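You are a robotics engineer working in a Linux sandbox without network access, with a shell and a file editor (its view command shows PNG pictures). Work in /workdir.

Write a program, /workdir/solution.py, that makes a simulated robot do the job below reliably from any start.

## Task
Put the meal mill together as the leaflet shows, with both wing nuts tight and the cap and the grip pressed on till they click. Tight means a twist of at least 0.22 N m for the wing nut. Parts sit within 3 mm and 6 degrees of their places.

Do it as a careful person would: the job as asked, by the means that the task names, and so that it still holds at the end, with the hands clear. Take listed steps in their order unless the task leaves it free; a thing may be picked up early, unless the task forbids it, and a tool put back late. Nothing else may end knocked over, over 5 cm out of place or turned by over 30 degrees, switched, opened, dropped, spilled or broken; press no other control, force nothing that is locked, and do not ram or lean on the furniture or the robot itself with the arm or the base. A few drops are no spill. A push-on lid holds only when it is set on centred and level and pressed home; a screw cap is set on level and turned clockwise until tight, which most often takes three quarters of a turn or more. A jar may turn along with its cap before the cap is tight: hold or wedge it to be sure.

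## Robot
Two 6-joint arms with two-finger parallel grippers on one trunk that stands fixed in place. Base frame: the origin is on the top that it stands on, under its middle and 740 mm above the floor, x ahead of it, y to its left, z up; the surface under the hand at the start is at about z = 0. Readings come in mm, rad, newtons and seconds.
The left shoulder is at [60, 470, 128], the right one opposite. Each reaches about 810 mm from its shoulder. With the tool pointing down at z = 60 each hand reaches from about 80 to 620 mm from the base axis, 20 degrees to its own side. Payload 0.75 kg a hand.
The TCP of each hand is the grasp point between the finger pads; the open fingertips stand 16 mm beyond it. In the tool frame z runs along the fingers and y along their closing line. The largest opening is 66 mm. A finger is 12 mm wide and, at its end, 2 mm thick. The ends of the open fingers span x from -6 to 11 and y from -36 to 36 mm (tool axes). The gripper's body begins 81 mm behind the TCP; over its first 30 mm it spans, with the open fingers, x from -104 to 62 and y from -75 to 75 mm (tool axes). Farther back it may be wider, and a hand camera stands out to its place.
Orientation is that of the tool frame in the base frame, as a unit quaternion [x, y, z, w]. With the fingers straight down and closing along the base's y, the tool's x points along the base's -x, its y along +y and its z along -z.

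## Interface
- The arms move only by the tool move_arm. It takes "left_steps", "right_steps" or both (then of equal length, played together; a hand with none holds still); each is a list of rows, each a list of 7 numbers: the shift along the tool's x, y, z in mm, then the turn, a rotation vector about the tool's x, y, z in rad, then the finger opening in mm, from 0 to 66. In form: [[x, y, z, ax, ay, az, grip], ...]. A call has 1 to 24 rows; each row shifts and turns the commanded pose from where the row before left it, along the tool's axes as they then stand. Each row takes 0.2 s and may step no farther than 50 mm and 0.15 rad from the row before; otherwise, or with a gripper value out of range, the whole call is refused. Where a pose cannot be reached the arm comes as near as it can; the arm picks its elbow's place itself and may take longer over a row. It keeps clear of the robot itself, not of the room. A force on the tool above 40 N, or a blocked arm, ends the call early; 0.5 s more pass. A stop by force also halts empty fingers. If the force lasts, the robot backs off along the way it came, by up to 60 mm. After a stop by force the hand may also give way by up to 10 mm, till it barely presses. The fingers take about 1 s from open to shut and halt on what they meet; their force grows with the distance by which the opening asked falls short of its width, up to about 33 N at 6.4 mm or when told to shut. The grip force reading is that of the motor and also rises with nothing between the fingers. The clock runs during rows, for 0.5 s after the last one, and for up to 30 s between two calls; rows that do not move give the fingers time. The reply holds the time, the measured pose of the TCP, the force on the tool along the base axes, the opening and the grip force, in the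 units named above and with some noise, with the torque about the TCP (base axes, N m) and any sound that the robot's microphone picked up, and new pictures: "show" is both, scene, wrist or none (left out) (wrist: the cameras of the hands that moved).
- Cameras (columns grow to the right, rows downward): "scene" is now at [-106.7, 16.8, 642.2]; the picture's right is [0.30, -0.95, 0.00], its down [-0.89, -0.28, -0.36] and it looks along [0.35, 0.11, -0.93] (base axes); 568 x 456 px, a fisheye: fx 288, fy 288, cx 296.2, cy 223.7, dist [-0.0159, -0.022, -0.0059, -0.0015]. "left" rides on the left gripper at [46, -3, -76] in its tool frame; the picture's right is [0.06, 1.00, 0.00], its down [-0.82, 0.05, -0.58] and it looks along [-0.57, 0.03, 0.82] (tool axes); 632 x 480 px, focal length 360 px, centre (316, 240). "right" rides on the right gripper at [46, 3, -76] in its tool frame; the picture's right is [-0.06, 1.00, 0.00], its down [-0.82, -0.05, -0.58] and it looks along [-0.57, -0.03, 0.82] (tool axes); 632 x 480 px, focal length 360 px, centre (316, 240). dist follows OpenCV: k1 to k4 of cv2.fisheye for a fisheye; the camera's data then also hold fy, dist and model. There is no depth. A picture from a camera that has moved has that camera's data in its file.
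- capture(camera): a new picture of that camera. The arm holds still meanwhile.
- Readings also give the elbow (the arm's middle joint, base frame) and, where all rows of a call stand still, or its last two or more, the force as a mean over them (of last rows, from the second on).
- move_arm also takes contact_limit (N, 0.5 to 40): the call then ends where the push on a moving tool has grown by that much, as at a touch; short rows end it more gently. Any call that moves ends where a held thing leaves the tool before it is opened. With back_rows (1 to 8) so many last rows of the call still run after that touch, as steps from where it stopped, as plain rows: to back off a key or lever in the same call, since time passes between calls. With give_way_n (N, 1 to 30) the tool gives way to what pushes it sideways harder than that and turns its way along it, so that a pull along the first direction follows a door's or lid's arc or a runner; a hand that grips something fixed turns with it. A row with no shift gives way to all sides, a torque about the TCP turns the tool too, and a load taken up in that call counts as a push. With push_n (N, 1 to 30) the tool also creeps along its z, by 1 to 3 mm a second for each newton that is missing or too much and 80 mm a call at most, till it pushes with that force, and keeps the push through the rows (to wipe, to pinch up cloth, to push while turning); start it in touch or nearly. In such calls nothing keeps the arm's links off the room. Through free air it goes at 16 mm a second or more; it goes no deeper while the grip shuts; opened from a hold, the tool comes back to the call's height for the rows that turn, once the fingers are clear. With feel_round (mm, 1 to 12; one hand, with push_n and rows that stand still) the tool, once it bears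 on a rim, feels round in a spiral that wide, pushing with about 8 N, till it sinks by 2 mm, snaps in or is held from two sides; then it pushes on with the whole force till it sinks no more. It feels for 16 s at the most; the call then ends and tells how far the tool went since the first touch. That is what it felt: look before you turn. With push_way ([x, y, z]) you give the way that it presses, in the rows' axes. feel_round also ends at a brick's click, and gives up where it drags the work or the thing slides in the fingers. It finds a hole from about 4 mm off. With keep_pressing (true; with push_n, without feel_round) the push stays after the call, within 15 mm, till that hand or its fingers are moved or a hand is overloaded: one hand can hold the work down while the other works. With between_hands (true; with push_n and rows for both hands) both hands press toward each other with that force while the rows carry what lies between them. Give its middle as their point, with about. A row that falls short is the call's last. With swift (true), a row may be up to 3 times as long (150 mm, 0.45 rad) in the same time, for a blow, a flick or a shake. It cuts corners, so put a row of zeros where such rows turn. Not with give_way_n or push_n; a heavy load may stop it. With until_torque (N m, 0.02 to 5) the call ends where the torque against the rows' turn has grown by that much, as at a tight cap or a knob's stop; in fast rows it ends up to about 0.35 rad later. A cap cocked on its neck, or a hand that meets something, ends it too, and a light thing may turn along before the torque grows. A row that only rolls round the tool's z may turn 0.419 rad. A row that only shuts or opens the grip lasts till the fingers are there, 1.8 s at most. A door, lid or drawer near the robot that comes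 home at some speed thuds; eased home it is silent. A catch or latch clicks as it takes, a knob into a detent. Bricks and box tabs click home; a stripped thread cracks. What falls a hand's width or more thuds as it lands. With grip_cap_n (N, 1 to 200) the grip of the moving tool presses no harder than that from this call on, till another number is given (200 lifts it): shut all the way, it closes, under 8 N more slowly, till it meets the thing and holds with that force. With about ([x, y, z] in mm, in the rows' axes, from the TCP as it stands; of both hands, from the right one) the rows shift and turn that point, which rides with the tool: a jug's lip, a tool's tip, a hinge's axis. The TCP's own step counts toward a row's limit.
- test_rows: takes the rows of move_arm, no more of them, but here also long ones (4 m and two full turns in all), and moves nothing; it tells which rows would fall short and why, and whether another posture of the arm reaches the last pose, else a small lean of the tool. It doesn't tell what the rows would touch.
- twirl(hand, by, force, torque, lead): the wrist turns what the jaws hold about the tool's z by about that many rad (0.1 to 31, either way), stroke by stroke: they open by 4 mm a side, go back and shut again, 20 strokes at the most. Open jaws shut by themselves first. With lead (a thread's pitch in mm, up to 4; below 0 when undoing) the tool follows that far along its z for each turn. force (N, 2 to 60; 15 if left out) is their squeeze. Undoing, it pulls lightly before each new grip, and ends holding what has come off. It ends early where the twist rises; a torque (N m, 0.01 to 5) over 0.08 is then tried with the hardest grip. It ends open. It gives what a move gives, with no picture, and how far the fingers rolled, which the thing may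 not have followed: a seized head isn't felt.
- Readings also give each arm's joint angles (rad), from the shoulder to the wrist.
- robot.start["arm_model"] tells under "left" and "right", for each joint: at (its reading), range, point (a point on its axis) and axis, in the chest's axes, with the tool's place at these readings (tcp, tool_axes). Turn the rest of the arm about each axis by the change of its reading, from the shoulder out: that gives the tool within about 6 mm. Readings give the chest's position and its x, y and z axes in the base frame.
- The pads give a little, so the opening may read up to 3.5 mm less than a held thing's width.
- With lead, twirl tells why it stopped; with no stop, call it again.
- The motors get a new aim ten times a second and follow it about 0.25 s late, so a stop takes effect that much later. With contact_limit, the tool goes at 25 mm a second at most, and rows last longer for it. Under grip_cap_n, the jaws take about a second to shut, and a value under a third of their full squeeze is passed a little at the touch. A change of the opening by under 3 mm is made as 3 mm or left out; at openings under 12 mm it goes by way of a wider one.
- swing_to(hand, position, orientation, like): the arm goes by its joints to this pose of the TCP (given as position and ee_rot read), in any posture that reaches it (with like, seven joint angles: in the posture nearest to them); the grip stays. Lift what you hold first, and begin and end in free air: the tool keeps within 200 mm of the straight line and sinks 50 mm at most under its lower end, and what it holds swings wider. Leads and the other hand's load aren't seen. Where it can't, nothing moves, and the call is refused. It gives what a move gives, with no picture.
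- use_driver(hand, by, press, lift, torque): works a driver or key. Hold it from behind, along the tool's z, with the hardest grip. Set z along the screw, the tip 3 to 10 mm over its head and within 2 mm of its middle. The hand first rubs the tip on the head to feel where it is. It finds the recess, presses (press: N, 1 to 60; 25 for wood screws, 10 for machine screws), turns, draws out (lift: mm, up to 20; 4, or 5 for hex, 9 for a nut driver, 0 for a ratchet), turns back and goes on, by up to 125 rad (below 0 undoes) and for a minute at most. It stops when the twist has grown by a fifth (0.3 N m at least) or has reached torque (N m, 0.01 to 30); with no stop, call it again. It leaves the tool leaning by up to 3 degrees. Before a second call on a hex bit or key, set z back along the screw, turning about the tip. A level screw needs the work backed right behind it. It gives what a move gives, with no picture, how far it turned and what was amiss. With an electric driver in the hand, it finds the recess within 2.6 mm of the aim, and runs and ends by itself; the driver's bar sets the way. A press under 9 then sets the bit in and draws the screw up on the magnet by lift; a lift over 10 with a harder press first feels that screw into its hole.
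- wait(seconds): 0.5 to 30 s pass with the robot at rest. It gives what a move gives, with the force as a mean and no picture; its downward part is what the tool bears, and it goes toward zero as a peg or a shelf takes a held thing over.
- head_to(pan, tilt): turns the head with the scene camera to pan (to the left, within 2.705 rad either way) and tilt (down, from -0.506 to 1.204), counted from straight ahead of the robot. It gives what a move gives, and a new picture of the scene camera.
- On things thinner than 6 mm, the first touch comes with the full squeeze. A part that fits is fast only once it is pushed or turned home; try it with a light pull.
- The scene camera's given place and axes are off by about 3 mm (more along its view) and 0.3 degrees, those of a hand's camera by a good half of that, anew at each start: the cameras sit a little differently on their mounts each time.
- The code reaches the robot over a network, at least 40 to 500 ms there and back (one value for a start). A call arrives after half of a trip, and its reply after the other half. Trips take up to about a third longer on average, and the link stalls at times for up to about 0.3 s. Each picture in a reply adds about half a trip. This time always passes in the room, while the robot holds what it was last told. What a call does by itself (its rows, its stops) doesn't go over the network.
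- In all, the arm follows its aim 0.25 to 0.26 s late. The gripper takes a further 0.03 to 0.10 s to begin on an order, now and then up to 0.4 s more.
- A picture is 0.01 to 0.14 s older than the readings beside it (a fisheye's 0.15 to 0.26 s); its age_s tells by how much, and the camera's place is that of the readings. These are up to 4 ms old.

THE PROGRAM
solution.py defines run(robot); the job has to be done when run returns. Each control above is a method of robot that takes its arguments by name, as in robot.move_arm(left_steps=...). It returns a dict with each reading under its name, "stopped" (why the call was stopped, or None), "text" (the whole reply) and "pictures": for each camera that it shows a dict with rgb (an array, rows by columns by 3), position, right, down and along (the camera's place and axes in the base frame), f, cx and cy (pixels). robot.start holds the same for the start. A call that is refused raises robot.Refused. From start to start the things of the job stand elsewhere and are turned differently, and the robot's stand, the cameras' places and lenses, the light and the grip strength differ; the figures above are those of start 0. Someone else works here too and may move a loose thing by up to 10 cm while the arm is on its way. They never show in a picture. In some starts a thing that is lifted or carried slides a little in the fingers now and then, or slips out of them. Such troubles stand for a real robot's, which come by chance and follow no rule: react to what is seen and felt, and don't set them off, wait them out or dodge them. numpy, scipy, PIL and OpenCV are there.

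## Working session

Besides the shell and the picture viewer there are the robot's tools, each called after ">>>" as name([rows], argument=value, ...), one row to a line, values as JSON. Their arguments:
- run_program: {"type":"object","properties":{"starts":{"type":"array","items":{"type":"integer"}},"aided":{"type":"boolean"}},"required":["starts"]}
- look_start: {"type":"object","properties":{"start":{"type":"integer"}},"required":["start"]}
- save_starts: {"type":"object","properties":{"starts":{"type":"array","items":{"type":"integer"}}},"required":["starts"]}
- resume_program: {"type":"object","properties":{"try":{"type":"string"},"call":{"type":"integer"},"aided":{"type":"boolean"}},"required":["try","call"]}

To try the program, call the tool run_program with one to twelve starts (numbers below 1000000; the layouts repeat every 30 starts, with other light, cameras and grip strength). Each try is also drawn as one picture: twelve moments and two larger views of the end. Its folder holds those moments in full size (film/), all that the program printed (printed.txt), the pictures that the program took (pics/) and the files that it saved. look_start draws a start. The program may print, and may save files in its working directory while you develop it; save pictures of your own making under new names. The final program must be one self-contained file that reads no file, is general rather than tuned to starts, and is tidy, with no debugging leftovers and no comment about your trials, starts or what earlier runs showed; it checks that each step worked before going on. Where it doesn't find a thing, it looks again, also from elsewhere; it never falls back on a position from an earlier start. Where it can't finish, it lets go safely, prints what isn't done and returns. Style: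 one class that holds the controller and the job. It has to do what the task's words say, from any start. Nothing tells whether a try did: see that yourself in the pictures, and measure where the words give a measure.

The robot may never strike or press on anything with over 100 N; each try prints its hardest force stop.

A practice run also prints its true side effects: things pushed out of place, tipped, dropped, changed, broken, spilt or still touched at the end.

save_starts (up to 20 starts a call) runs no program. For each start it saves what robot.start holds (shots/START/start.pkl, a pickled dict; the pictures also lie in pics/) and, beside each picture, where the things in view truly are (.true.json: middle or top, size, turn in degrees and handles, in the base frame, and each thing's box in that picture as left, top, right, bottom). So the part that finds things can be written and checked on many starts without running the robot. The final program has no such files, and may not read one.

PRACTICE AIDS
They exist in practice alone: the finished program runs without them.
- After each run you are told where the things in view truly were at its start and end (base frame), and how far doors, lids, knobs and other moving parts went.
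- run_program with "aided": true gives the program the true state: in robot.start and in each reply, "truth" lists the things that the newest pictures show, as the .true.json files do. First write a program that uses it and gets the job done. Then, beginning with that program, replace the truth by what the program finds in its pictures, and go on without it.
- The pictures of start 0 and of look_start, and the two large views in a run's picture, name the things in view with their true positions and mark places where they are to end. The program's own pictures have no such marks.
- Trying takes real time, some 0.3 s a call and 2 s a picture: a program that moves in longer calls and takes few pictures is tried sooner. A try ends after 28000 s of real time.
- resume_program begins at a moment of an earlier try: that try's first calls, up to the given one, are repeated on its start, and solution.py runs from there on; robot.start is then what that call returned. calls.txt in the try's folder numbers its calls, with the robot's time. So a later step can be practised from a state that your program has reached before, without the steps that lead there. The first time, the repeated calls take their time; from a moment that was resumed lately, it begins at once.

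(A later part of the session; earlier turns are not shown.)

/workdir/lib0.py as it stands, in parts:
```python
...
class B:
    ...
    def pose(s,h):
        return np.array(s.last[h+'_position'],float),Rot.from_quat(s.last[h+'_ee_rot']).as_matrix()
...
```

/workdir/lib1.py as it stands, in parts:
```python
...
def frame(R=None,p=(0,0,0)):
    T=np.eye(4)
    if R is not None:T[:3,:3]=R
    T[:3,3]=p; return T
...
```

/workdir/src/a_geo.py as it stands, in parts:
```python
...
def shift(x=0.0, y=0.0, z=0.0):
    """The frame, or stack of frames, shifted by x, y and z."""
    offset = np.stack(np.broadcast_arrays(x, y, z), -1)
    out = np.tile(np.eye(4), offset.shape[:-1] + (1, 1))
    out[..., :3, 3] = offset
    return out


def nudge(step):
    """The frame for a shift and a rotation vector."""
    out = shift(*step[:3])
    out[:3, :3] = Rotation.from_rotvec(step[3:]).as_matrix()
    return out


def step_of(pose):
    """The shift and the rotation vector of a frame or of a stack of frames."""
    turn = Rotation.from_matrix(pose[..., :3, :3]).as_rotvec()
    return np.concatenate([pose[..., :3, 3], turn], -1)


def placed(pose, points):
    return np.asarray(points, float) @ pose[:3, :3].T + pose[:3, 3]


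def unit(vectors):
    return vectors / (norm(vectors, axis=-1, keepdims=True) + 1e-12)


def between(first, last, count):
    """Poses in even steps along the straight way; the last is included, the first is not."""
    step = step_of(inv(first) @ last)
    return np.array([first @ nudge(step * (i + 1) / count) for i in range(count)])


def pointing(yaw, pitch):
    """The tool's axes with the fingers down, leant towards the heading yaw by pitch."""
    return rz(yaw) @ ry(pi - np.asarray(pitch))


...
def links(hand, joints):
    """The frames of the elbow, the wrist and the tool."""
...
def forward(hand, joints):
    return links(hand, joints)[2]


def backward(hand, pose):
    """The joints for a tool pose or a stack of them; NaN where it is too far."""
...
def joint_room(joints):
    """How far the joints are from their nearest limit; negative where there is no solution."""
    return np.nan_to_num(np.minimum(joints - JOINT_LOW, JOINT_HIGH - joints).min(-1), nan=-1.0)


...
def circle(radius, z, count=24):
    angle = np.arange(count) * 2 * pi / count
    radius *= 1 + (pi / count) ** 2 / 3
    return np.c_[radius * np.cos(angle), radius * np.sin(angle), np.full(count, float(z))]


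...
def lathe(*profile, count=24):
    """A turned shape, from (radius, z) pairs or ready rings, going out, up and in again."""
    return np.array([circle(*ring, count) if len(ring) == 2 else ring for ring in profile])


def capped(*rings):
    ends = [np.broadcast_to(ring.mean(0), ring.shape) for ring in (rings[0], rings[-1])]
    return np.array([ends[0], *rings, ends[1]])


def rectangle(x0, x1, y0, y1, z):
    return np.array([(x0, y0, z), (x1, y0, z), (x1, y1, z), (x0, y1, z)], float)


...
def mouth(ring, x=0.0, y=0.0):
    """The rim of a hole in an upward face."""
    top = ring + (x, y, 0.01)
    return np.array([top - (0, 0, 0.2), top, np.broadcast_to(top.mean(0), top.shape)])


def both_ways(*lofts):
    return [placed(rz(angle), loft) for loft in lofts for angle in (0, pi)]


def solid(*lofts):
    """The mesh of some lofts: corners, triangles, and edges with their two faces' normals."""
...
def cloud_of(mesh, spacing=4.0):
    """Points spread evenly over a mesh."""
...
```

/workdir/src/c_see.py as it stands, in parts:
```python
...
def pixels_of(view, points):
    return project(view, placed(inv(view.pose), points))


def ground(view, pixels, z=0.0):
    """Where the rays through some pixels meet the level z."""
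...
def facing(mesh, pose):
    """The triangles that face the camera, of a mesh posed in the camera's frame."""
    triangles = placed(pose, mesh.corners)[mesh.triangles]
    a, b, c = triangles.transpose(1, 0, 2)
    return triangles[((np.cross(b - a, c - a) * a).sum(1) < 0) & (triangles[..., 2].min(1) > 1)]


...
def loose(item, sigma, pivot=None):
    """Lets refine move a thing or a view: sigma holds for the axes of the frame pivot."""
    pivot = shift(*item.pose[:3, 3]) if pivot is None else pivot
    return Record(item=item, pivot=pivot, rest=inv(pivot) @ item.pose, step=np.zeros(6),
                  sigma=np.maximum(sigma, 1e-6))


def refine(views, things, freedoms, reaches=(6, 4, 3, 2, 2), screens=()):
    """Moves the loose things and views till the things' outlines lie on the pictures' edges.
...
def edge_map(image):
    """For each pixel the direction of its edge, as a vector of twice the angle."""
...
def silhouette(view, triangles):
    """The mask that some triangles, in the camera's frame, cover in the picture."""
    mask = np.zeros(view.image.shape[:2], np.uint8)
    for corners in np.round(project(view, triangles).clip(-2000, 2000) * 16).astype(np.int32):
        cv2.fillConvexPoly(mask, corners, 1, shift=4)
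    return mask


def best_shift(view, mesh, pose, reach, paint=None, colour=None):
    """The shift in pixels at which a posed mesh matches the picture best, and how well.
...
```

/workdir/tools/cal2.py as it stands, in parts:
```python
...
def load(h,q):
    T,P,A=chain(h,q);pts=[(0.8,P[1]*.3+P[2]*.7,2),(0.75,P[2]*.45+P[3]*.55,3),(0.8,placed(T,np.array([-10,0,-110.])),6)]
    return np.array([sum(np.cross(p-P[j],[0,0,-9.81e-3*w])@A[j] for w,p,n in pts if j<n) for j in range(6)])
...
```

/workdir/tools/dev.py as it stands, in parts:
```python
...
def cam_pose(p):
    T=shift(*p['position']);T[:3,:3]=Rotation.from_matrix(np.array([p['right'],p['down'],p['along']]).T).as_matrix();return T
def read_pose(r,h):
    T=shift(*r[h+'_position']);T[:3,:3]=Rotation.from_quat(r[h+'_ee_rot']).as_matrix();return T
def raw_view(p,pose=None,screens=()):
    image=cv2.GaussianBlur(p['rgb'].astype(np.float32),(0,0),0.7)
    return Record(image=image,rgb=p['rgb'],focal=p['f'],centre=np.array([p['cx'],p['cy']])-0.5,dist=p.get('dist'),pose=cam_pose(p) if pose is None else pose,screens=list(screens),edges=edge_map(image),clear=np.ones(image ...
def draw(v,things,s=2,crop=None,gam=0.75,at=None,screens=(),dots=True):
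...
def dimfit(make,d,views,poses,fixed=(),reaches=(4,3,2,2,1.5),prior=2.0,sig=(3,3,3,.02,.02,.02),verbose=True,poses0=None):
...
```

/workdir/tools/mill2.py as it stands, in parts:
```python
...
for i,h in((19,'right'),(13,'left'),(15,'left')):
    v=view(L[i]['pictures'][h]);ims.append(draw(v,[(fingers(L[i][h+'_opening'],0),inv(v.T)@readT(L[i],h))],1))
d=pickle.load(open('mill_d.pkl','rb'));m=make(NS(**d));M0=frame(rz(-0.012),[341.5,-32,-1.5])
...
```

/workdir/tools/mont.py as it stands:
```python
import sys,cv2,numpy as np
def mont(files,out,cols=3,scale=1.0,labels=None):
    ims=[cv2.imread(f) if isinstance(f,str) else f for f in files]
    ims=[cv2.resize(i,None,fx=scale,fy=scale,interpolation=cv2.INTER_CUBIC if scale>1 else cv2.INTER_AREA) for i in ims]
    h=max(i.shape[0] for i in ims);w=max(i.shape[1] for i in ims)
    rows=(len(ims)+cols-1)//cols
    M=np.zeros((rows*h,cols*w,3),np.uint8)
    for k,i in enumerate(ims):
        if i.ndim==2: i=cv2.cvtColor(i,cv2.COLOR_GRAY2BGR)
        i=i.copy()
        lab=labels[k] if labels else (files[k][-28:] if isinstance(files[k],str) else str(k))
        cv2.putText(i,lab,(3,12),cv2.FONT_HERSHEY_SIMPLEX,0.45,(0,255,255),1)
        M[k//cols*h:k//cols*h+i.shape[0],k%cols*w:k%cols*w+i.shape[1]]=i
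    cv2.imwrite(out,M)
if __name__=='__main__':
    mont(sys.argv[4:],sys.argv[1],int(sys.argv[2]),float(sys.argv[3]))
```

View /workdir/view/a.png

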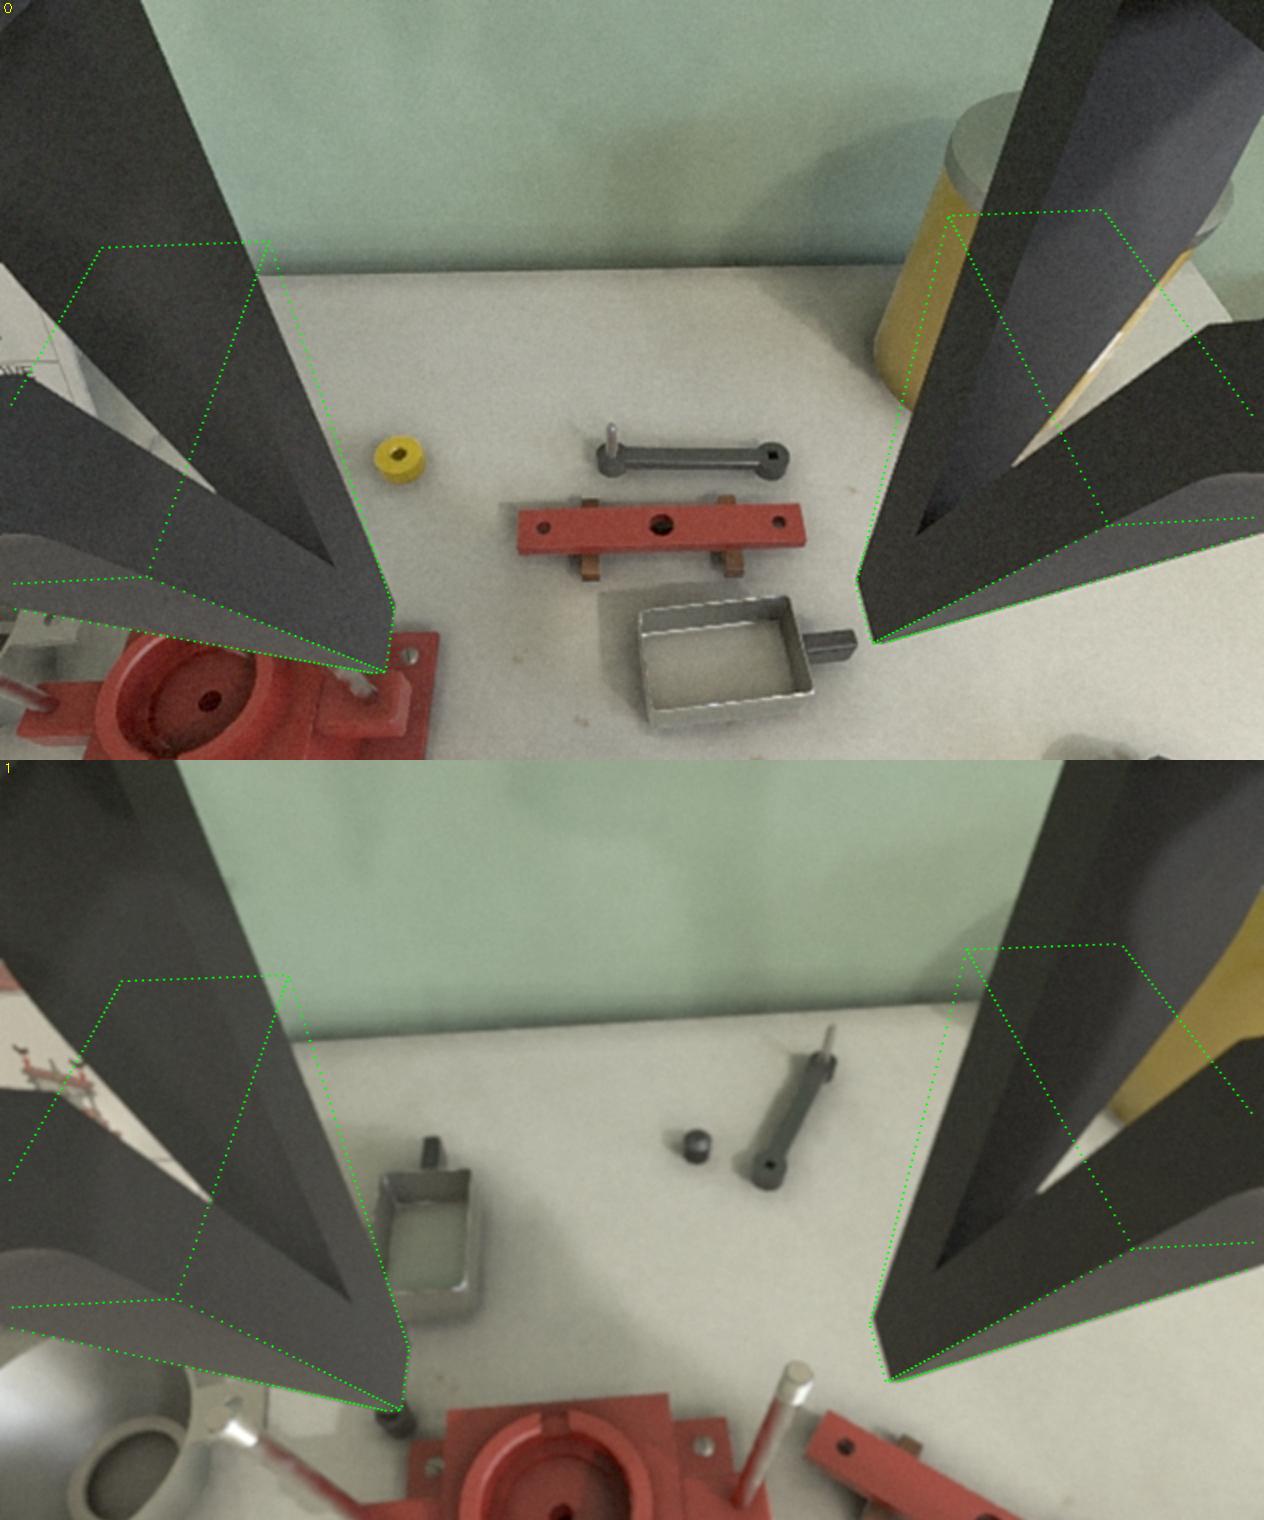

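```bash
cd /workdir && cat > tools/fing.py <<'E'
from dev import *
def make(d,o=66):
    out=[]
    for s in(-1,1):
        rings=[rectangle(x0,x1,*sorted((s*(o/2+y0),s*(o/2+y1))),z) for z,x0,x1,y0,y1 in((-30,d.a0,d.a1,d.b0,d.b1),(16,d.x0,d.x1,d.y0,d.y1))]
        out.append(capped(*rings))
    return solid(*out)
D=dict(a0=-17,a1=18.2,b0=3.5,b1=19,x0=-1,x1=8.3,y0=0,y1=1.5)
V=[];P=[];m=make(Record(**D))
for h in SIDE:
    for s in range(30):
        r=pickle.load(open(f'shots/{s}/start.pkl','rb'));v=raw_view(r['pictures'][h]);v.pose=inv(read_pose(r,h))@v.pose
        u,sc=best_shift(v,m,np.eye(4),20);V.append(v);P.append(shift(*(v.pose[:3,:2]@u*100/360)))
d,P=dimfit(make,D,V,P,reaches=(12,8,6,4,3,2,2,1.5),sig=(1.5,1.5,1.5,.003,.003,.003),prior=5,poses0=[np.eye(4)]*60)
S=np.array([step_of(inv(p)@v.pose) for p,v in zip(P,V)]);G=np.array([step_of(v.pose) for v in V])
for k in(slice(0,30),slice(30,60)): print('true',S[k].mean(0),S[k].std(0)*[1,1,1,1e3,1e3,1e3],'given',G[k].mean(0),G[k].std(0)*[1,1,1,1e3,1e3,1e3])
print(np.c_[S[:12,:3],G[:12,:3]])
m=make(Record(**d))
mont([draw(V[k],[Record(mesh=m,pose=P[k])],2)[200:760] for k in(2,36,8)],'view/a.png',1)
E
python tools/fing.py
```

```text
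a0=-15.24(0.30) a1=18.13(0.22) b0=2.83(0.13) b1=19.62(0.20) x0=-1.30(0.21) x1=8.47(0.21) y0=-0.39(0.06) y1=1.33(0.07)
fit [0.59 0.56 0.43 0.44 0.56 0.56 0.41 0.46 0.48 0.43 0.59 0.57 0.6  0.58 0.22 0.55 0.57 0.42 0.44 0.57 0.53 0.57 0.55 0.57 0.56 0.57 0.57 0.5  0.59 0.55 0.55 0.53 0.57 0.57 0.56 0.57 0.5  0.48 0.56
 0.53 0.51 0.41 0.56 0.55 0.43 0.45 0.54 0.42 0.54 0.4  0.58 0.57 0.58 0.44 0.58 0.38 0.57 0.34 0.49 0.53]
true [ 46.16  -2.58 -75.63  -0.49  -0.46   1.46] [1.16 1.12 1.32 1.74 1.63 2.3 ] given [ 46.26  -2.8  -76.45  -0.49  -0.46   1.46] [1.34 1.17 0.16 1.13 1.31 1.09]
true [ 46.39   2.39 -75.18  -0.47  -0.5    1.58] [1.06 1.28 1.13 2.22 1.94 2.47] given [ 46.28   2.79 -74.8   -0.47  -0.5    1.57] [1.03 0.94 0.32 1.11 1.14 1.19]
[[ 47.53  -0.91 -74.72  44.66  -2.7  -76.43]
 [ 45.42  -4.77 -75.82  45.24  -4.28 -76.92]
 [ 44.94  -2.09 -74.11  46.83  -4.15 -76.35]
 [ 46.12  -5.58 -73.73  48.25  -3.35 -76.56]
 [ 47.38  -2.31 -78.02  47.75  -2.51 -76.27]
 [ 46.64  -2.17 -75.01  44.64  -2.35 -76.43]
 [ 46.11  -0.53 -76.6   48.4   -3.67 -76.39]
 [ 44.49  -0.42 -74.57  45.44  -3.29 -76.42]
 [ 43.03  -1.23 -74.86  45.21  -3.11 -76.22]
 [ 44.46  -1.15 -76.94  46.49  -4.4  -76.44]
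 [ 47.02  -3.28 -76.39  45.7   -4.71 -76.43]
 [ 46.04  -2.82 -74.19  44.51  -1.74 -76.52]]
```

View /workdir/view/a.png

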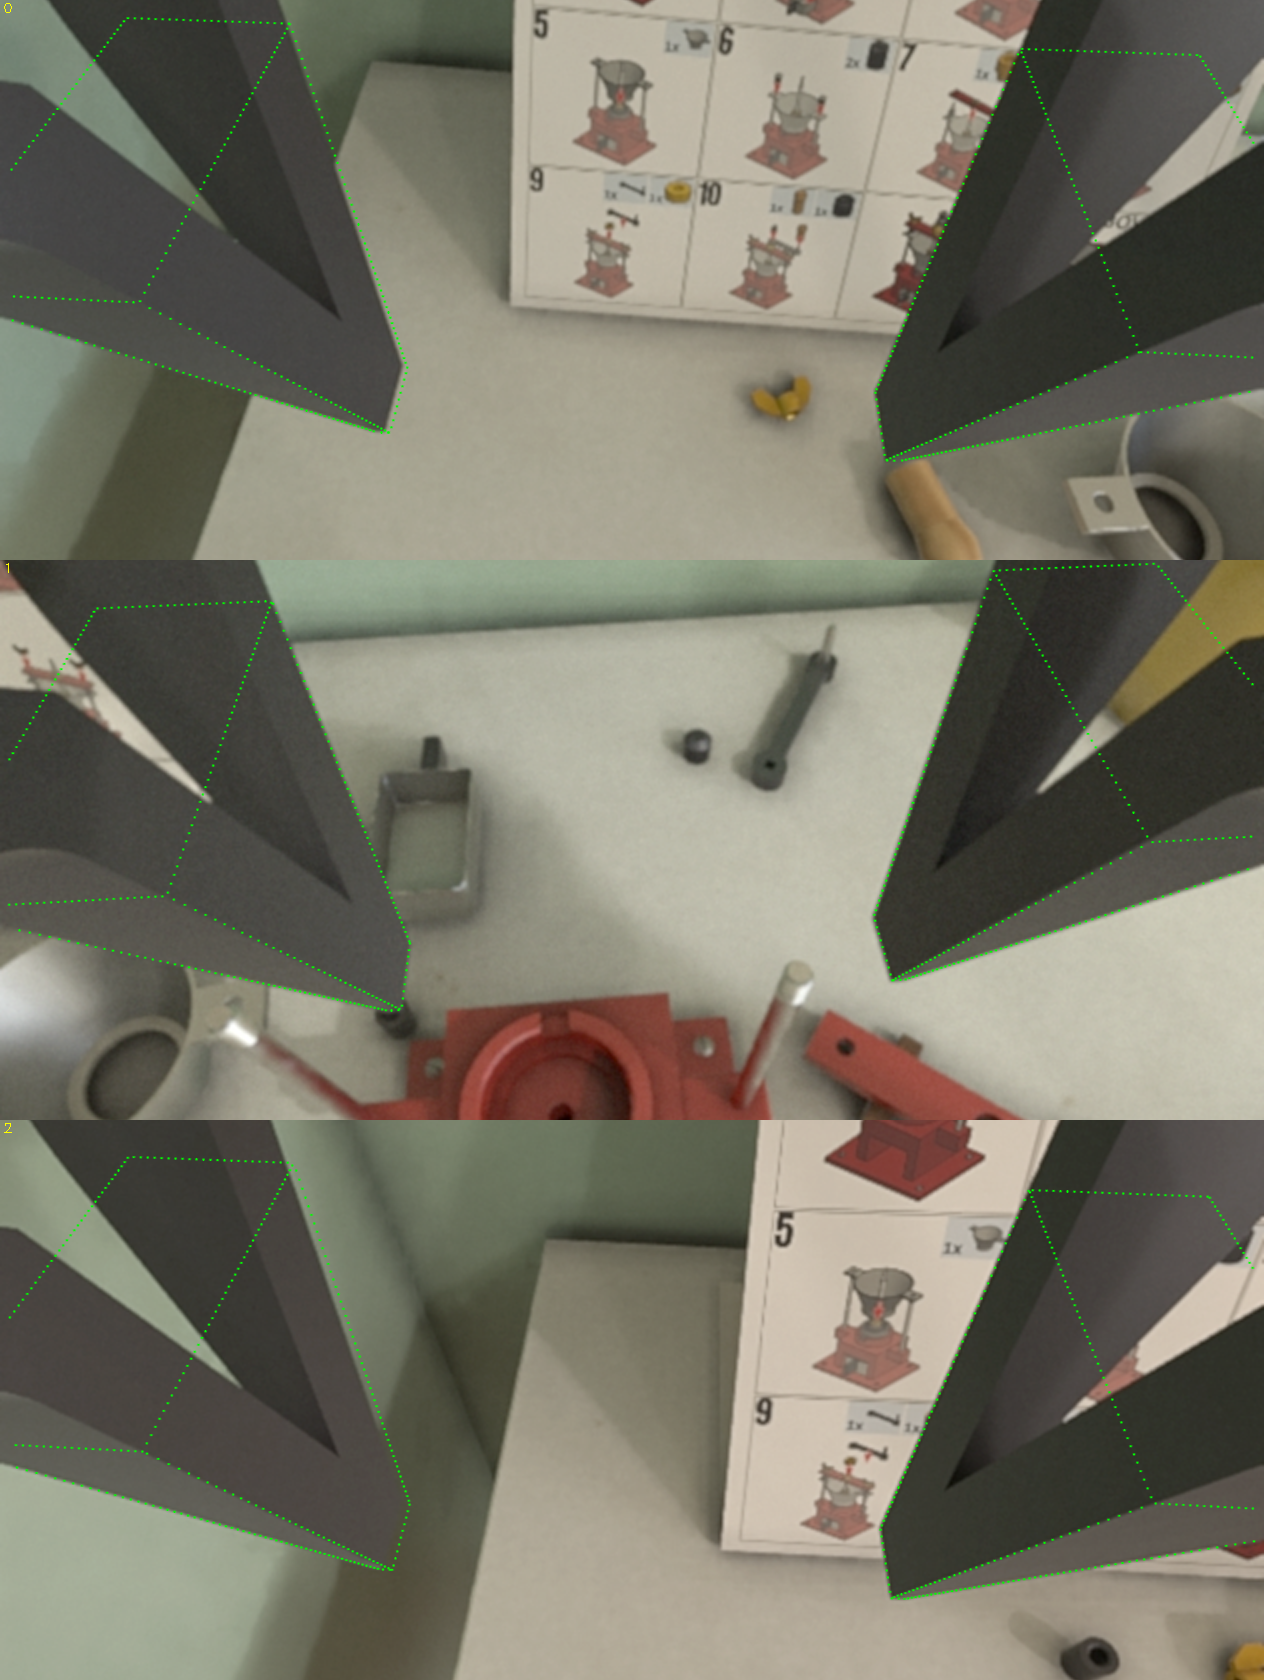

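```bash
cd /workdir/src && cat > b_models.py <<'E'


# -------------------------------------------------------------------------- the hand

FINGER = ((-30, -15.2, 18.1, 2.8, 19.6), (16, -1.3, 8.5, -0.4, 1.3))      # z, x from, to, y from, to
FINGER_ROOT = ((-75, -24, 24, 4, 24), (-44, -27, 27, 3, 24), (-30, -18, 19, 2.8, 20))
HAND_BOXES = ((-22, 22, -76, 76, -108, -75), (20, 66, -13, 13, -92, -66), (-105, -25, -28, 28, -138, -91),
              (-33, 33, -32, 32, -235, -81))


def finger_loft(sections, opening, side=1, grow=0.0):
    return capped(*(rectangle(x0 - grow, x1 + grow,
                              *sorted(side * (opening / 2 + y) for y in (y0 - grow, y1 + grow)),
                              z + grow * (z > 0)) for z, x0, x1, y0, y1 in sections))


def fingers(opening, grow=0.0, sections=FINGER_ROOT[:2] + FINGER):
    return [finger_loft(sections, opening, side, grow) for side in (-1, 1)]


def planes_of(lofts):
    """The bounding planes of each loft's convex hull, as one padded array."""
    planes = [np.unique(ConvexHull(loft.reshape(-1, 3)).equations.round(6), axis=0) for loft in lofts]
    return np.array([np.resize(p, (max(map(len, planes)), 4)) for p in planes], np.float32)


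HAND_BODY = [box(*size) for size in HAND_BOXES]
BODY_PLANES = planes_of(HAND_BODY)
FINGER_PLANES = planes_of([finger_loft(FINGER, 0), finger_loft(FINGER_ROOT, 0)])


def gap(points, planes):
    """The least distance, or somewhat less, of any of the points from any of the hulls."""
    if not len(points):
        return np.inf
    flat = planes.reshape(-1, 4)
    return float((flat[:, :3] @ points.T + flat[:, 3:]).reshape(*planes.shape[:2], -1).max(1).min())


def rod_cloud(start, end, radius):
    """Points on a rod of the robot."""
    axis = unit(np.subtract(end, start))
    u = unit(np.cross(axis, (0.3, 0.5, 0.8)))
    ring = circle(radius, 0, int(radius / 2))[:, :2] @ [u, np.cross(axis, u)]
    return (np.linspace(start, end, int(norm(np.subtract(end, start)) / 14) + 2)[:, None] + ring).reshape(-1, 3)


MAST = rod_cloud((-10, 0, 0), (-70, 0, 680), 42)
PEDESTAL = cloud_of(solid(lathe((108, 0), (108, 14), (72, 16), (72, 85), (60, 90), (60, 165), (0, 165))), 9)
E
cat > d_job.py <<'E'


# --------------------------------------------------------------------------- the job

DOWN = np.array([0.0, 0.0, -1.0])


class Assembler:
    """Controls both arms and does the job."""

    def __init__(self, robot):
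        self.robot = robot
        self.random = np.random.default_rng(0)
        self.things = []
        self.sightings = []
        self.mill = None
        self.arms = {}
        for hand in SIDE:
            read = reading_pose(robot.start, hand)
            lens = inv(read) @ camera_pose(robot.start['pictures'][hand])
            self.arms[hand] = Record(
                given_lens=lens, lens=lens, offsets=np.zeros(6), mount=np.eye(4), aim=read,
                joints=backward(hand, read), way=np.zeros(6), lag=np.zeros(6), order=FULL_OPENING,
                opening=robot.start[hand + '_opening'], load=None, held=None,
                rest=backward(hand, shift(250, -450 * SIDE[hand], 330) @ pointing(0.3 * SIDE[hand], 0)))

    # ------------------------------------------------------------------------ moving

    def pose_at(self, hand, joints=None):
        """The true pose of the tool at these joint readings, or at the present ones."""
        arm = self.arms[hand]
        return forward(hand, (arm.joints if joints is None else joints) + arm.offsets) @ arm.mount

    def joints_for(self, hand, pose):
        arm = self.arms[hand]
        return backward(hand, pose @ inv(arm.mount)) - arm.offsets

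    def room_for(self, hand, joints):
        """How far the joints are from their limits, and the true elbow from being straight."""
        return np.minimum(joint_room(joints), np.nan_to_num(2.95 - joints[..., 2] * 0, nan=-1))

    def note(self, reply):
        """Takes in the readings of a reply."""
        self.reply = reply
        for hand, arm in self.arms.items():
            self.note_pose(hand, reading_pose(reply, hand))
            arm.opening = reply[hand + '_opening']

    def note_pose(self, hand, read):
        arm = self.arms[hand]
        arm.joints = backward(hand, read)
        if arm.load is not None:
            arm.load.pose = self.pose_at(hand) @ arm.held

    def send(self, hand, aims, **options):
        """Commands a row for each aim. Returns whether all of them were carried out."""
        arm, rows = self.arms[hand], []
        for aim in aims:
            step = step_of(inv(arm.aim) @ aim)
            count = int(max(norm(step[:3]) / 49, norm(step[3:]) / 0.148)) + 1
            for pose in between(arm.aim, aim, count):
                rows.append([*map(float, step_of(inv(arm.aim) @ pose)), float(arm.order)])
                arm.aim = pose
        for first in range(0, len(rows), 24):
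            reply = self.robot.move_arm(**{hand + '_steps': rows[first:first + 24]}, **options)
            self.note(reply)
            if reply['stopped'] or 'as far as the arm can' in reply['text']:
                arm.aim = reading_pose(reply, hand)
                return False
        return True

    def follow(self, hand, path, touching=False, **options):
        """Leads the joints along a path, allowing for their sag and for their friction."""
        arm, aims = self.arms[hand], []
        last, run = arm.joints, np.zeros(6)
        for joints in path:
            change, last = joints - last, joints
            arm.way = np.clip(arm.way + change / 0.002, -1, 1)
            run = np.where(run * change < 0, 0, run) + change
            aims.append(joints + arm.lag + JOINT_FRICTION * arm.way)
        done = self.send(hand, forward(hand, aims), **options)
        if done and not touching:
            arm.lag = np.clip(arm.lag + 0.8 * (abs(run) > 0.005) * (last - arm.joints), -0.06, 0.06)
        return done

    def straight(self, hand, pose, pace=12.0, **options):
        """Moves the tool along a straight line, by about pace mm a row."""
        start = self.pose_at(hand)
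        step = step_of(inv(start) @ pose)
        count = int(max(norm(step[:3]), 200 * norm(step[3:])) / pace) + 1
        path = self.joints_for(hand, between(start, pose, count))
        path = path[np.cumsum(joint_room(path) < -0.08) == 0]
        return len(path) > 0 and self.follow(hand, path, **options) and len(path) == count

    def settle(self, hand, pose, way=DOWN, back=7.0, tolerance=0.7, tries=5):
        """Brings the tool exactly to a pose, with all joints arriving as if it went on along way."""
        goal = self.joints_for(hand, pose)
        before = self.joints_for(hand, shift(*(-back * way)) @ pose)
        if min(joint_room(goal), joint_room(before)) < -0.08:
            return np.inf
        before -= 0.007 * np.where(goal > before, 1, -1)
        for _ in range(tries):
            lead = int(norm((before - self.arms[hand].joints) * JOINT_LEVER) / 15) + 2
            self.follow(hand, [*np.linspace(self.arms[hand].joints, before, lead)[1:], before,
                               *np.linspace(before, goal, 6)[1:]])
            error = step_of(inv(pose) @ self.pose_at(hand))
            offset = pose[:3, :3] @ error[:3]
            miss = max(norm(np.cross(offset, way)), abs(offset @ way) / 2, norm(error[3:]) * 45)
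            if miss < tolerance:
                break
        return miss

    def open_to(self, hand, opening, **options):
        arm = self.arms[hand]
        arm.order = float(np.clip(opening, 0, FULL_OPENING))
        self.send(hand, [arm.aim] * 2, **options)

    def obstacles(self, hand, without=()):
        """Points on all that this hand could hit."""
        other = OTHER[hand]
        arm, tool = self.arms[other], self.pose_at(other)
        elbow, wrist, _ = (frame[:3, 3] for frame in links(other, arm.joints + arm.offsets))
        clouds = [placed(t.pose, t.cloud) for t in self.things
                  if t is not self.arms[hand].load and not any(t is w for w in without)]
        clouds += [MAST, placed(tool, HAND_CLOUD), rod_cloud(elbow, wrist, 36),
                   rod_cloud(SHOULDER[other], elbow, 45), *(PEDESTAL + s * (1, 1, 0) for s in SHOULDER.values())]
        return np.concatenate(clouds).astype(np.float32)

    def clearance(self, hand, joints, points, opening=None, load=None, floor=0.0):
        """The least gap between the arm, at these joints, and the points, the table or the walls.

        load holds the corners of a box round what the hand carries. Gaps count up to 40 mm.
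        """
        arm = self.arms[hand]
        opening = arm.order if opening is None else opening
        elbow, wrist, tool = links(hand, joints + arm.offsets)
        elbow, wrist, tool = elbow[:3, 3], wrist[:3, 3], tool @ arm.mount
        corners = HAND_CORNERS + np.outer(HAND_CORNERS[:, 2] > -60, (0, opening / 2, 0)) * np.sign(HAND_CORNERS)
        corners = placed(tool, corners if load is None else np.r_[corners, load])
        reach = np.r_[corners, [wrist, elbow]]
        gaps = [40.0, corners[:, 2].min() - floor, *(ROOM - abs(reach - self.mill.pose[:3, 3]).max(0))]
        near = points[((points > corners.min(0) - 40) & (points < corners.max(0) + 40)).all(1)]
        near = ((near - tool[:3, 3]) @ tool[:3, :3]).astype(np.float32)
        if load is not None:
            gaps.append(np.maximum(load.min(0) - near, near - load.max(0)).max(1).min(initial=40))
        gaps.append(gap(near[near[:, 2] < -25], BODY_PLANES))
        near[:, 1] = abs(near[:, 1]) - opening / 2
        gaps.append(gap(near[(abs(near) < (65, 65, 115)).all(1)], FINGER_PLANES))
        for start, end, radius in ((wrist, elbow, 36), (elbow, 0.4 * elbow + 0.6 * SHOULDER[hand], 40)):
            near = points[points[:, 2] > min(start[2], end[2]) - 80] - start
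            share = np.clip(near @ (end - start) / norm(end - start) ** 2, 0, 1)
            gaps.append(norm(near - share[:, None] * (end - start), axis=1).min(initial=99) - radius)
        return min(gaps)

    def load_box(self, hand):
        arm = self.arms[hand]
        return None if arm.load is None else box_corners(placed(arm.held, arm.load.cloud))

    def route(self, hand, goal, margin=22.0):
        """Joint positions by which the arm gets to goal without touching anything, or None."""
        arm, points, load = self.arms[hand], self.obstacles(hand), self.load_box(hand)
        ends = np.array([arm.joints, goal])
        end_gaps = np.array([self.clearance(hand, q, points, load=load) for q in ends])
        end_spots = forward(hand, ends)[:, :3, 3]

        def free(joints):
            away = norm(end_spots - forward(hand, joints)[:3, 3], axis=1)
            need = min(margin, (end_gaps - 3 + 0.12 * away).min())
            return self.clearance(hand, joints, points, load=load) >= need

        nodes = [arm.rest]
        for end in ends:
            pose = self.pose_at(hand, end)
            nodes += [self.joints_for(hand, shift(z=rise) @ pose @ shift(z=-back))
                      for rise, back in ((25, 0), (60, 0), (130, 0), (0, 40), (40, 70))]
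            nodes += [end - (0, lift, bend, 0, 0, 0)
                      for lift, bend in ((0.15, 0), (0.35, 0), (0.7, 0), (0.6, -0.4), (0.2, 0.5))]
        for extra in (0, 25, 60):
            mixes = self.random.uniform(size=(extra, 6))
            nodes += list(ends[0] * mixes + ends[1] * (1 - mixes) - (0, 0.4, 0, 0, 0, 0)
                          + self.random.normal(size=(extra, 6)) * 0.35)
            nodes = [q for q in nodes if joint_room(q) > 0 and free(q)]
            graph = np.array([*ends, *nodes])
            lengths = norm((graph[:, None] - graph) * JOINT_LEVER, axis=2) + 30
            tested = set()
            while True:
                total, before = dijkstra(lengths, indices=1, return_predecessors=True)
                if np.isinf(total[0]):
                    break
                chain = [0]
                while chain[-1] != 1:
                    chain.append(before[chain[-1]])
                for a, b in zip(chain, chain[1:]):
                    if (a, b) not in tested:
                        tested.add((a, b))
                        steps = np.linspace(graph[a], graph[b], int(lengths[a, b] / 20) + 2)[1:-1]
                        if not all(free(q) for q in self.random.permutation(steps)):
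                            lengths[a, b] = lengths[b, a] = 0
                            break
                else:
                    return graph[chain]
        return None

    def travel(self, hand, goal, margin=22.0):
        """Takes the arm through free air to the joint position goal."""
        route = self.route(hand, goal, margin)
        if route is None:
            return False
        path = []
        for first, last in zip(route, route[1:]):
            count = int(norm((last - first) * JOINT_LEVER) / 32) + 3
            path += [first + (last - first) * (1 - np.cos(pi * (i + 1) / count)) / 2 for i in range(count)]
        return self.follow(hand, path)

    def park(self, hand):
        arm = self.arms[hand]
        if abs(arm.joints - arm.rest).max() > 0.1:
            self.travel(hand, arm.rest)

    # ----------------------------------------------------------------------- looking

    def look(self, camera):
        """Takes a picture and gives it its true pose and the mask of the own fingers."""
        picture = self.robot.capture(camera=camera)['pictures'][camera]
        image = cv2.GaussianBlur(picture['rgb'].astype(np.float32), (0, 0), 0.7)
        view = Record(camera=camera, image=image, focal=picture['f'], dist=picture.get('dist'),
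                      centre=np.array([picture['cx'], picture['cy']]) - 0.5, pose=camera_pose(picture),
                      screens=[], clear=np.ones(image.shape[:2], np.float32))
        if camera in SIDE:
            arm = self.arms[camera]
            self.note_pose(camera, view.pose @ inv(arm.given_lens))
            view.joints, view.pose = arm.joints, self.pose_at(camera) @ arm.lens
            view.screens = [facing(solid(*fingers(arm.opening, 0.9)), inv(arm.lens))]
            view.clear -= silhouette(view, view.screens[0])
        view.edges = edge_map(image) * view.clear[..., None]
        return view

    def viewpoints(self, hand, target, distances, elevations, rolls=(0,)):
        """The joint positions at which the hand's camera looks at a point."""
        distance, elevation, heading, roll = np.array(
            list(product(distances, elevations, range(0, 360, 15), rolls)), float).T
        tools = pointing(radians(heading), radians(55 - elevation)) @ rz(radians(roll))
        cameras = tools @ self.arms[hand].lens
        tools[:, :3, 3] = target - cameras[:, :3, 3] - cameras[:, :3, 2] * distance[:, None]
        joints = self.joints_for(hand, tools)
        return joints[joint_room(joints) > 0.05]

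    # ------------------------------------------------------------------- calibrating

    def fit_lens(self, hand, views):
        """Finds where the camera truly sits on the hand, from the open fingers in its pictures."""
        arm, steps = self.arms[hand], []
        for view in views:
            seen = Record(**{**vars(view), 'pose': arm.given_lens, 'screens': [], 'edges': edge_map(view.image)})
            tips = Record(mesh=solid(*fingers(FULL_OPENING, 0, FINGER)), pose=np.eye(4))
            offset, _ = best_shift(seen, tips.mesh, tips.pose, 20)
            free = loose(seen, (2, 2, 2, 0.003, 0.003, 0.003), seen.pose)
            free.step[:2] = -offset * 100 / seen.focal
            seen.pose = seen.pose @ nudge(free.step)
            refine([seen], [tips], [free], (10, 6, 4, 3, 2, 2))
            steps.append(free.step)
        arm.lens = arm.given_lens @ nudge(np.median(steps, axis=0))

    def sight_mill(self, view, reach):
        """Finds the mill in a hand's picture and keeps that for the calibration."""
        centre = placed(self.mill.pose, (0, 0, 70))
        offset, _ = best_shift(view, self.mill.mesh, self.mill.pose, reach, self.mill.mesh, redness(view))
        view.pose = view.pose @ nudge([0, 0, 0, offset[1] / view.focal, -offset[0] / view.focal, 0])
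        refine([view], [self.mill], [loose(view, (30, 30, 30, 0.2, 0.2, 0.2), shift(*centre))],
               (14, 10, 7, 5, 3, 2, 2))
        if self.mill.fit > 0.4 and self.mill.count > 300:
            self.sightings.append((view.camera, view.joints, inv(view.pose) @ self.mill.pose))

    def fit_arms(self):
        """Finds the joint offsets, the hands' mounts and the mill's pose that suit all sightings."""
        first, middle = self.mill.pose, shift(z=70)

        def apply(x):
            self.mill.pose = shift(x[0], x[1]) @ first @ rz(x[2] / 300)
            for arm, values in zip(self.arms.values(), x[3:].reshape(2, 12)):
                arm.offsets, arm.mount = values[:6] / 300, nudge(np.r_[values[6:9], values[9:] / 300])

        def residuals(x):
            apply(x)
            errors = np.array([inv(self.mill.pose @ middle) @ self.pose_at(hand, joints) @ self.arms[hand].lens
                               @ seen @ middle for hand, joints, seen in self.sightings])
            return np.r_[(step_of(errors) * (1, 1, 1, 200, 200, 200)).ravel(), 0.06 * x]

        result = least_squares(residuals, np.zeros(27), loss='soft_l1')
        apply(result.x)
        return result.fun[:-27].reshape(-1, 6)

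    def calibrate(self):
        """Shows the mill to each hand's camera from widely different postures."""
        for hand in SIDE:
            arm, views = self.arms[hand], []
            choices = self.viewpoints(hand, placed(self.mill.pose, (0, 0, 60)), (290, 360, 430),
                                      (25, 40, 55, 70, 85), (-25, 0, 25))
            points = self.obstacles(hand)
            choices = np.array([q for q in choices[self.pose_at(hand, choices)[:, 2, 3] > 285]
                                if self.clearance(hand, q, points, floor=220) >= 40])
            chosen = [arm.joints]
            for _ in range(9):
                spread = norm(choices[:, None] - chosen, axis=2).min(1)
                chosen.append(choices[spread.argmax()])
            chosen = chosen[1:]
            while chosen:
                goal = chosen.pop(int(norm((chosen - arm.joints) * JOINT_LEVER, axis=1).argmin()))
                if self.travel(hand, goal, 38):
                    views.append(self.look(hand))
                    self.sight_mill(views[-1], 60)
            self.fit_lens(hand, views)
            self.park(hand)
        return self.fit_arms()


HAND_CLOUD = cloud_of(solid(*HAND_BODY, *fingers(FULL_OPENING)), 10)
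HAND_CORNERS = np.unique(np.concatenate([loft[1:-1].reshape(-1, 3) for loft in (*HAND_BODY, *fingers(1.0))]), axis=0)
ROOM = np.array([900.0, 740.0, 2000.0])


def box_corners(points):
    return np.array(list(product(*zip(points.min(0), points.max(0)))))


def reading_pose(reply, hand):
    pose = shift(*reply[hand + '_position'])
    pose[:3, :3] = Rotation.from_quat(reply[hand + '_ee_rot']).as_matrix()
    return pose


def camera_pose(picture):
    pose = shift(*picture['position'])
    pose[:3, :3] = Rotation.from_matrix(np.c_[picture['right'], picture['down'], picture['along']]).as_matrix()
    return pose


def redness(view):
    c = view.image + 4
    return ((c[..., 0] > 1.9 * c[..., 1]) & (c[..., 0] > 1.7 * c[..., 2]) & (c[..., 0] > 35)) * view.clear
E
cd /workdir && cat > tools/parts0.py <<'E'
from dev import *
def arc(r0,r1,z0,z1,gap_):
    rings=[]
    for t in np.linspace(0,1,13):
        ring=[]
        for r,z in((r0,z0),(r0,z1),(r1,z1),(r1,z0)):
            g=np.arcsin(gap_/r);b=g+t*(np.pi-2*g);ring.append([r*np.cos(b),r*np.sin(b),z])
        rings.append(ring)
    return capped(*np.array(rings))
def mill(d):
    L=[box(d.xf,d.xb,-d.py,d.py,0,d.pz),box(-d.bx,d.bx,-d.by,d.by,d.oz,d.bz),*both_ways(box(-d.bx,d.bx,d.oy,d.by,d.pz,d.oz),box(-d.ax,d.ax,d.by,d.ay,d.az,d.bz),arc(d.ri,d.ro,d.nz,d.cz,d.gap),lathe((d.pr,d.bz),(d.pr,d.tz-d.tc),(d.tr,d.tz),(0,d.tz),count=16)+(0,d.post,0))]
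    L.append(lathe((d.ro,d.bz),(d.ro,d.nz),(d.ri,d.nz),(d.ri,d.sz),(d.rs,d.sz),(d.rs,d.bz+0.1),(d.rh,d.bz+0.1),(d.rh,d.bz+0.05),count=32))
    L+=[mouth(circle(d.sr,d.pz+d.sh,16),x,s*d.sy) for x in(d.sx,d.sxb) for s in(-1,1)]
    return solid(*L)
MILL=pickle.load(open('/workdir/mill_d.pkl','rb'));MILL.pop('bb')
def thing(kind,mesh,pose,spacing=4): return Record(kind=kind,mesh=mesh,pose=pose,cloud=cloud_of(mesh,spacing))
def find_mill(v,m):
    red=redness(v);P=ground(v,np.dstack(np.mgrid[:red.shape[0],:red.shape[1]][::-1]),40)
    k=red*(P[...,0]>100)*(P[...,0]<650)*(abs(P[...,1])<450)
    n,lab,st,cen=cv2.connectedComponentsWithStats(cv2.morphologyEx(k.astype(np.uint8),cv2.MORPH_OPEN,np.ones((5,5))))
    p=ground(v,cen[1+st[1:,4].argmax()],45);best=None
    for yaw in radians(np.arange(-30,31,10)):
        T=shift(p[0],p[1])@rz(yaw);u,s=best_shift(v,m,T,12,m,red)
        if best is None or s>best[0]: best=s,shift(*ground(v,pixels_of(v,T[:3,3])+u))@rz(yaw)
    t=thing('mill',m,best[1],5);refine([v],[t],[loose(t,(10,10,0,0,0,.2))],(4,3,2,1.5));return t
def truth_things(start):
    seen={}
    for c in ('scene','left','right'):
        for t in json.load(open(f'/workdir/shots/{start%30}/pics/000_{c}.true.json'))['things']: seen[(t['name'],tuple(t['centre']))]=t
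    return list(seen.values())
if __name__=='__main__':
    m=mill(Record(**MILL));MM=pickle.load(open('mills.pkl','rb'))
    for s in range(0,30,3):
        r=pickle.load(open(f'shots/{s}/start.pkl','rb'));v=raw_view(r['pictures']['scene']);t0=time.time();t=find_mill(v,m);print(s,step_of(t.pose),t.fit,MM[s][:2,3],time.time()-t0,len(t.cloud))
    print(truth_things(2)[:2])
E
python tools/parts0.py; python -c "
import json;print(json.load(open('/workdir/shots/2/pics/000_scene.true.json')).keys())"
```

```text
0 [341.01 -26.85  -0.     0.    -0.    -0.  ] 0.6015441 [339.61 -26.58] 0.262035608291626 5048
3 [342.97 -28.72  -0.    -0.    -0.     0.  ] 0.54139125 [340.81 -28.48] 0.2586965560913086 5048
6 [290.53 -78.94  -0.    -0.     0.    -0.  ] 0.63235164 [290.35 -78.84] 0.2333202362060547 5048
9 [340.05 -26.58  -0.     0.     0.     0.  ] 0.639904 [339.8  -26.66] 0.23098015785217285 5048
12 [347.34 -32.81  -0.    -0.     0.    -0.  ] 0.630503 [347.27 -32.84] 0.2298424243927002 5048
15 [344.12  67.57  -0.    -0.     0.    -0.  ] 0.60906595 [344.13  67.78] 0.23147892951965332 5048
18 [342.43  69.34  -0.    -0.    -0.     0.  ] 0.5530821 [342.41  69.18] 0.23436641693115234 5048
21 [ 346.55 -134.32   -0.     -0.      0.      0.01] 0.60719967 [ 345.86 -134.25] 0.22485733032226562 5048
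24 [339.78 -23.6   -0.    -0.    -0.     0.  ] 0.6249656 [339.77 -23.38] 0.2260282039642334 5048
27 [333.96  18.83  -0.     0.     0.     0.  ] 0.66485655 [333.82  18.81] 0.22621798515319824 5048
[{'name': 'meal pan', 'centre': [374.0, -295.0, 17.0], 'size': [58.0, 120.0, 34.0], 'yaw': 5.0, 'tilt': 0, 'foot_top_z': [0.0, 34.0], 'box': [203, 115, 313, 183]}, {'name': 'mill shaft', 'centre': [153.0, 100.0, 104.0], 'size': [16.0, 16.0, 196.0], 'yaw': -91.0, 'tilt': 0, 'foot_top_z': [6.0, 202.0]}]
dict_keys(['time_s', 'things'])
```

```bash
cd /workdir && cat > tools/devjob.py <<'E'
from parts0 import *
class Logged:
    "keeps every view, with the things as they were believed, for later study"
    tag=''
    def look(self,camera):
        cap=self.robot.capture;got={}
        real=self.robot
        class Spy:
            def capture(_,**k): got['r']=cap(**k);return got['r']
        self.robot=Spy()
        try: v=super().look(camera)
        finally: self.robot=real
        v.rgb=got['r']['pictures'][camera]['rgb'];v.tag=self.tag;v.truth=got['r'].get('truth')
        if camera in SIDE: v.opening=self.arms[camera].opening;v.lens=self.arms[camera].lens
        self.__dict__.setdefault('views',[]).append(v);v.n=len(self.views)-1
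        return v
    def dump(self,name='views.pkl'):
        V=[{k:x for k,x in vars(v).items() if k not in('image','edges','clear','colours')} for v in self.views]
        pickle.dump(dict(views=V,arms={h:{k:x for k,x in vars(a).items() if k!='load'} for h,a in self.arms.items()},mill=self.mill.pose,sightings=self.sightings),open(name,'wb'))
def load_views(run):
    D=pickle.load(open(f'/workdir/runs/{run}/views.pkl','rb'));out=[]
    for d in D['views']:
        v=Record(**d);v.image=cv2.GaussianBlur(v.rgb.astype(np.float32),(0,0),0.7);v.clear=np.ones(v.image.shape[:2],np.float32)
        if v.screens: v.clear-=silhouette(v,v.screens[0])
        v.edges=edge_map(v.image)*v.clear[...,None];out.append(v)
    D['views']=out;return D
def start_no(): return int(os.getcwd().split('start')[-1].split('_')[0])
E
cat > solution.py <<'E'
import sys
sys.path[:0]=['/workdir','/workdir/tools']
from devjob import *
class Dev(Logged,Assembler): pass
def run(robot):
    a=Dev(robot);t0=time.time()
    a.mill=find_mill(raw_view(robot.start['pictures']['scene']),mill(Record(**MILL)));M=a.mill.pose
    a.things=[a.mill,thing('leaflet',solid(box(150,330,130,600,0,250)),M,12),thing('tin',solid(lathe((80,0),(80,260),(0,260))),M@shift(268,-490),12)]
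    parts=[]
    for t in truth_things(start_no()):
        x,y,z=t['size']
        if 20<t['tilt']<160: x,y,z=max(x,z),max(x,z),y
        p=thing(t['name'],solid(box(-x/2,x/2,-y/2,y/2,-z/2,z/2)),shift(*t['centre'])@rz(radians(t['yaw'])),5);parts.append(p)
        if 'shaft' in t['name'] and z>100: a.things.append(thing('block',solid(lathe((80,0),(80,26),(0,26))),shift(*t['centre'][:2]),8))
    a.things+=parts
    for h in SIDE: a.park(h)
    a.tag='scene';robot.head_to(pan=0.0,tilt=1.1);a.look('scene')
    a.tag='cal';r=a.calibrate();print(len(r),np.sqrt((r**2).mean(0)),time.time()-t0)
    for h,arm in a.arms.items(): print(h,arm.offsets*1e3,step_of(arm.mount)*[1,1,1,1e3,1e3,1e3],step_of(arm.lens))
    a.dump()
    want={'mill shaft':[(190,125,10),(170,125,25),(100,130,5),(40,130,30),(110,260,20),(195,120,50)],'hopper':[(50,200,75),(50,200,45),(40,190,20),(40,230,35)],'meal pan':[(17,170,70),(17,160,40),(17,170,25)],'bridge':[(17,200,80),(17,200,45),(17,200,25)],'crank':[(15,170,80),(15,170,45),(15,170,25)]}
    for h in SIDE:
        for p in parts:
            c=p.pose[:3,3]
            if (c[1]>0)!=(h=='left') or p.kind in('peg board','shaft block','bridge rest'): continue
            used=[]
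            for z,d,e in want.get(p.kind,[(c[2],135,80),(c[2],135,45),(c[2],145,22)]):
                tgt=np.array([c[0],c[1],z]);Q=a.viewpoints(h,tgt,(d,d+25),(e-5,e,e+7));pts=a.obstacles(h)
                if not len(Q): continue
                head=np.array([np.arctan2(*(tgt-(a.pose_at(h,q)@a.arms[h].lens)[:3,3])[1::-1]) for q in Q])
                sc=np.array([min([abs(np.angle(np.exp(1j*(x-u)))) for u in used]+[1.2]) for x in head])-0.1*norm(Q-a.arms[h].joints,axis=1)
                for i in np.argsort(-sc):
                    if a.clearance(h,Q[i],pts,floor=12)>=16 and a.travel(h,Q[i]):
                        a.tag=p.kind;v=a.look(h);v.centre_hint=p.pose;used.append(head[i])
                        print(p.kind,h,'err',(a.pose_at(h)-a.pose_at(h,Q[i]))[:3,3],'lag',a.arms[h].lag*1e3,a.reply['stopped']);break
        a.park(h);a.dump()
    print(time.time()-t0)
E
```

```text
(no output)
```

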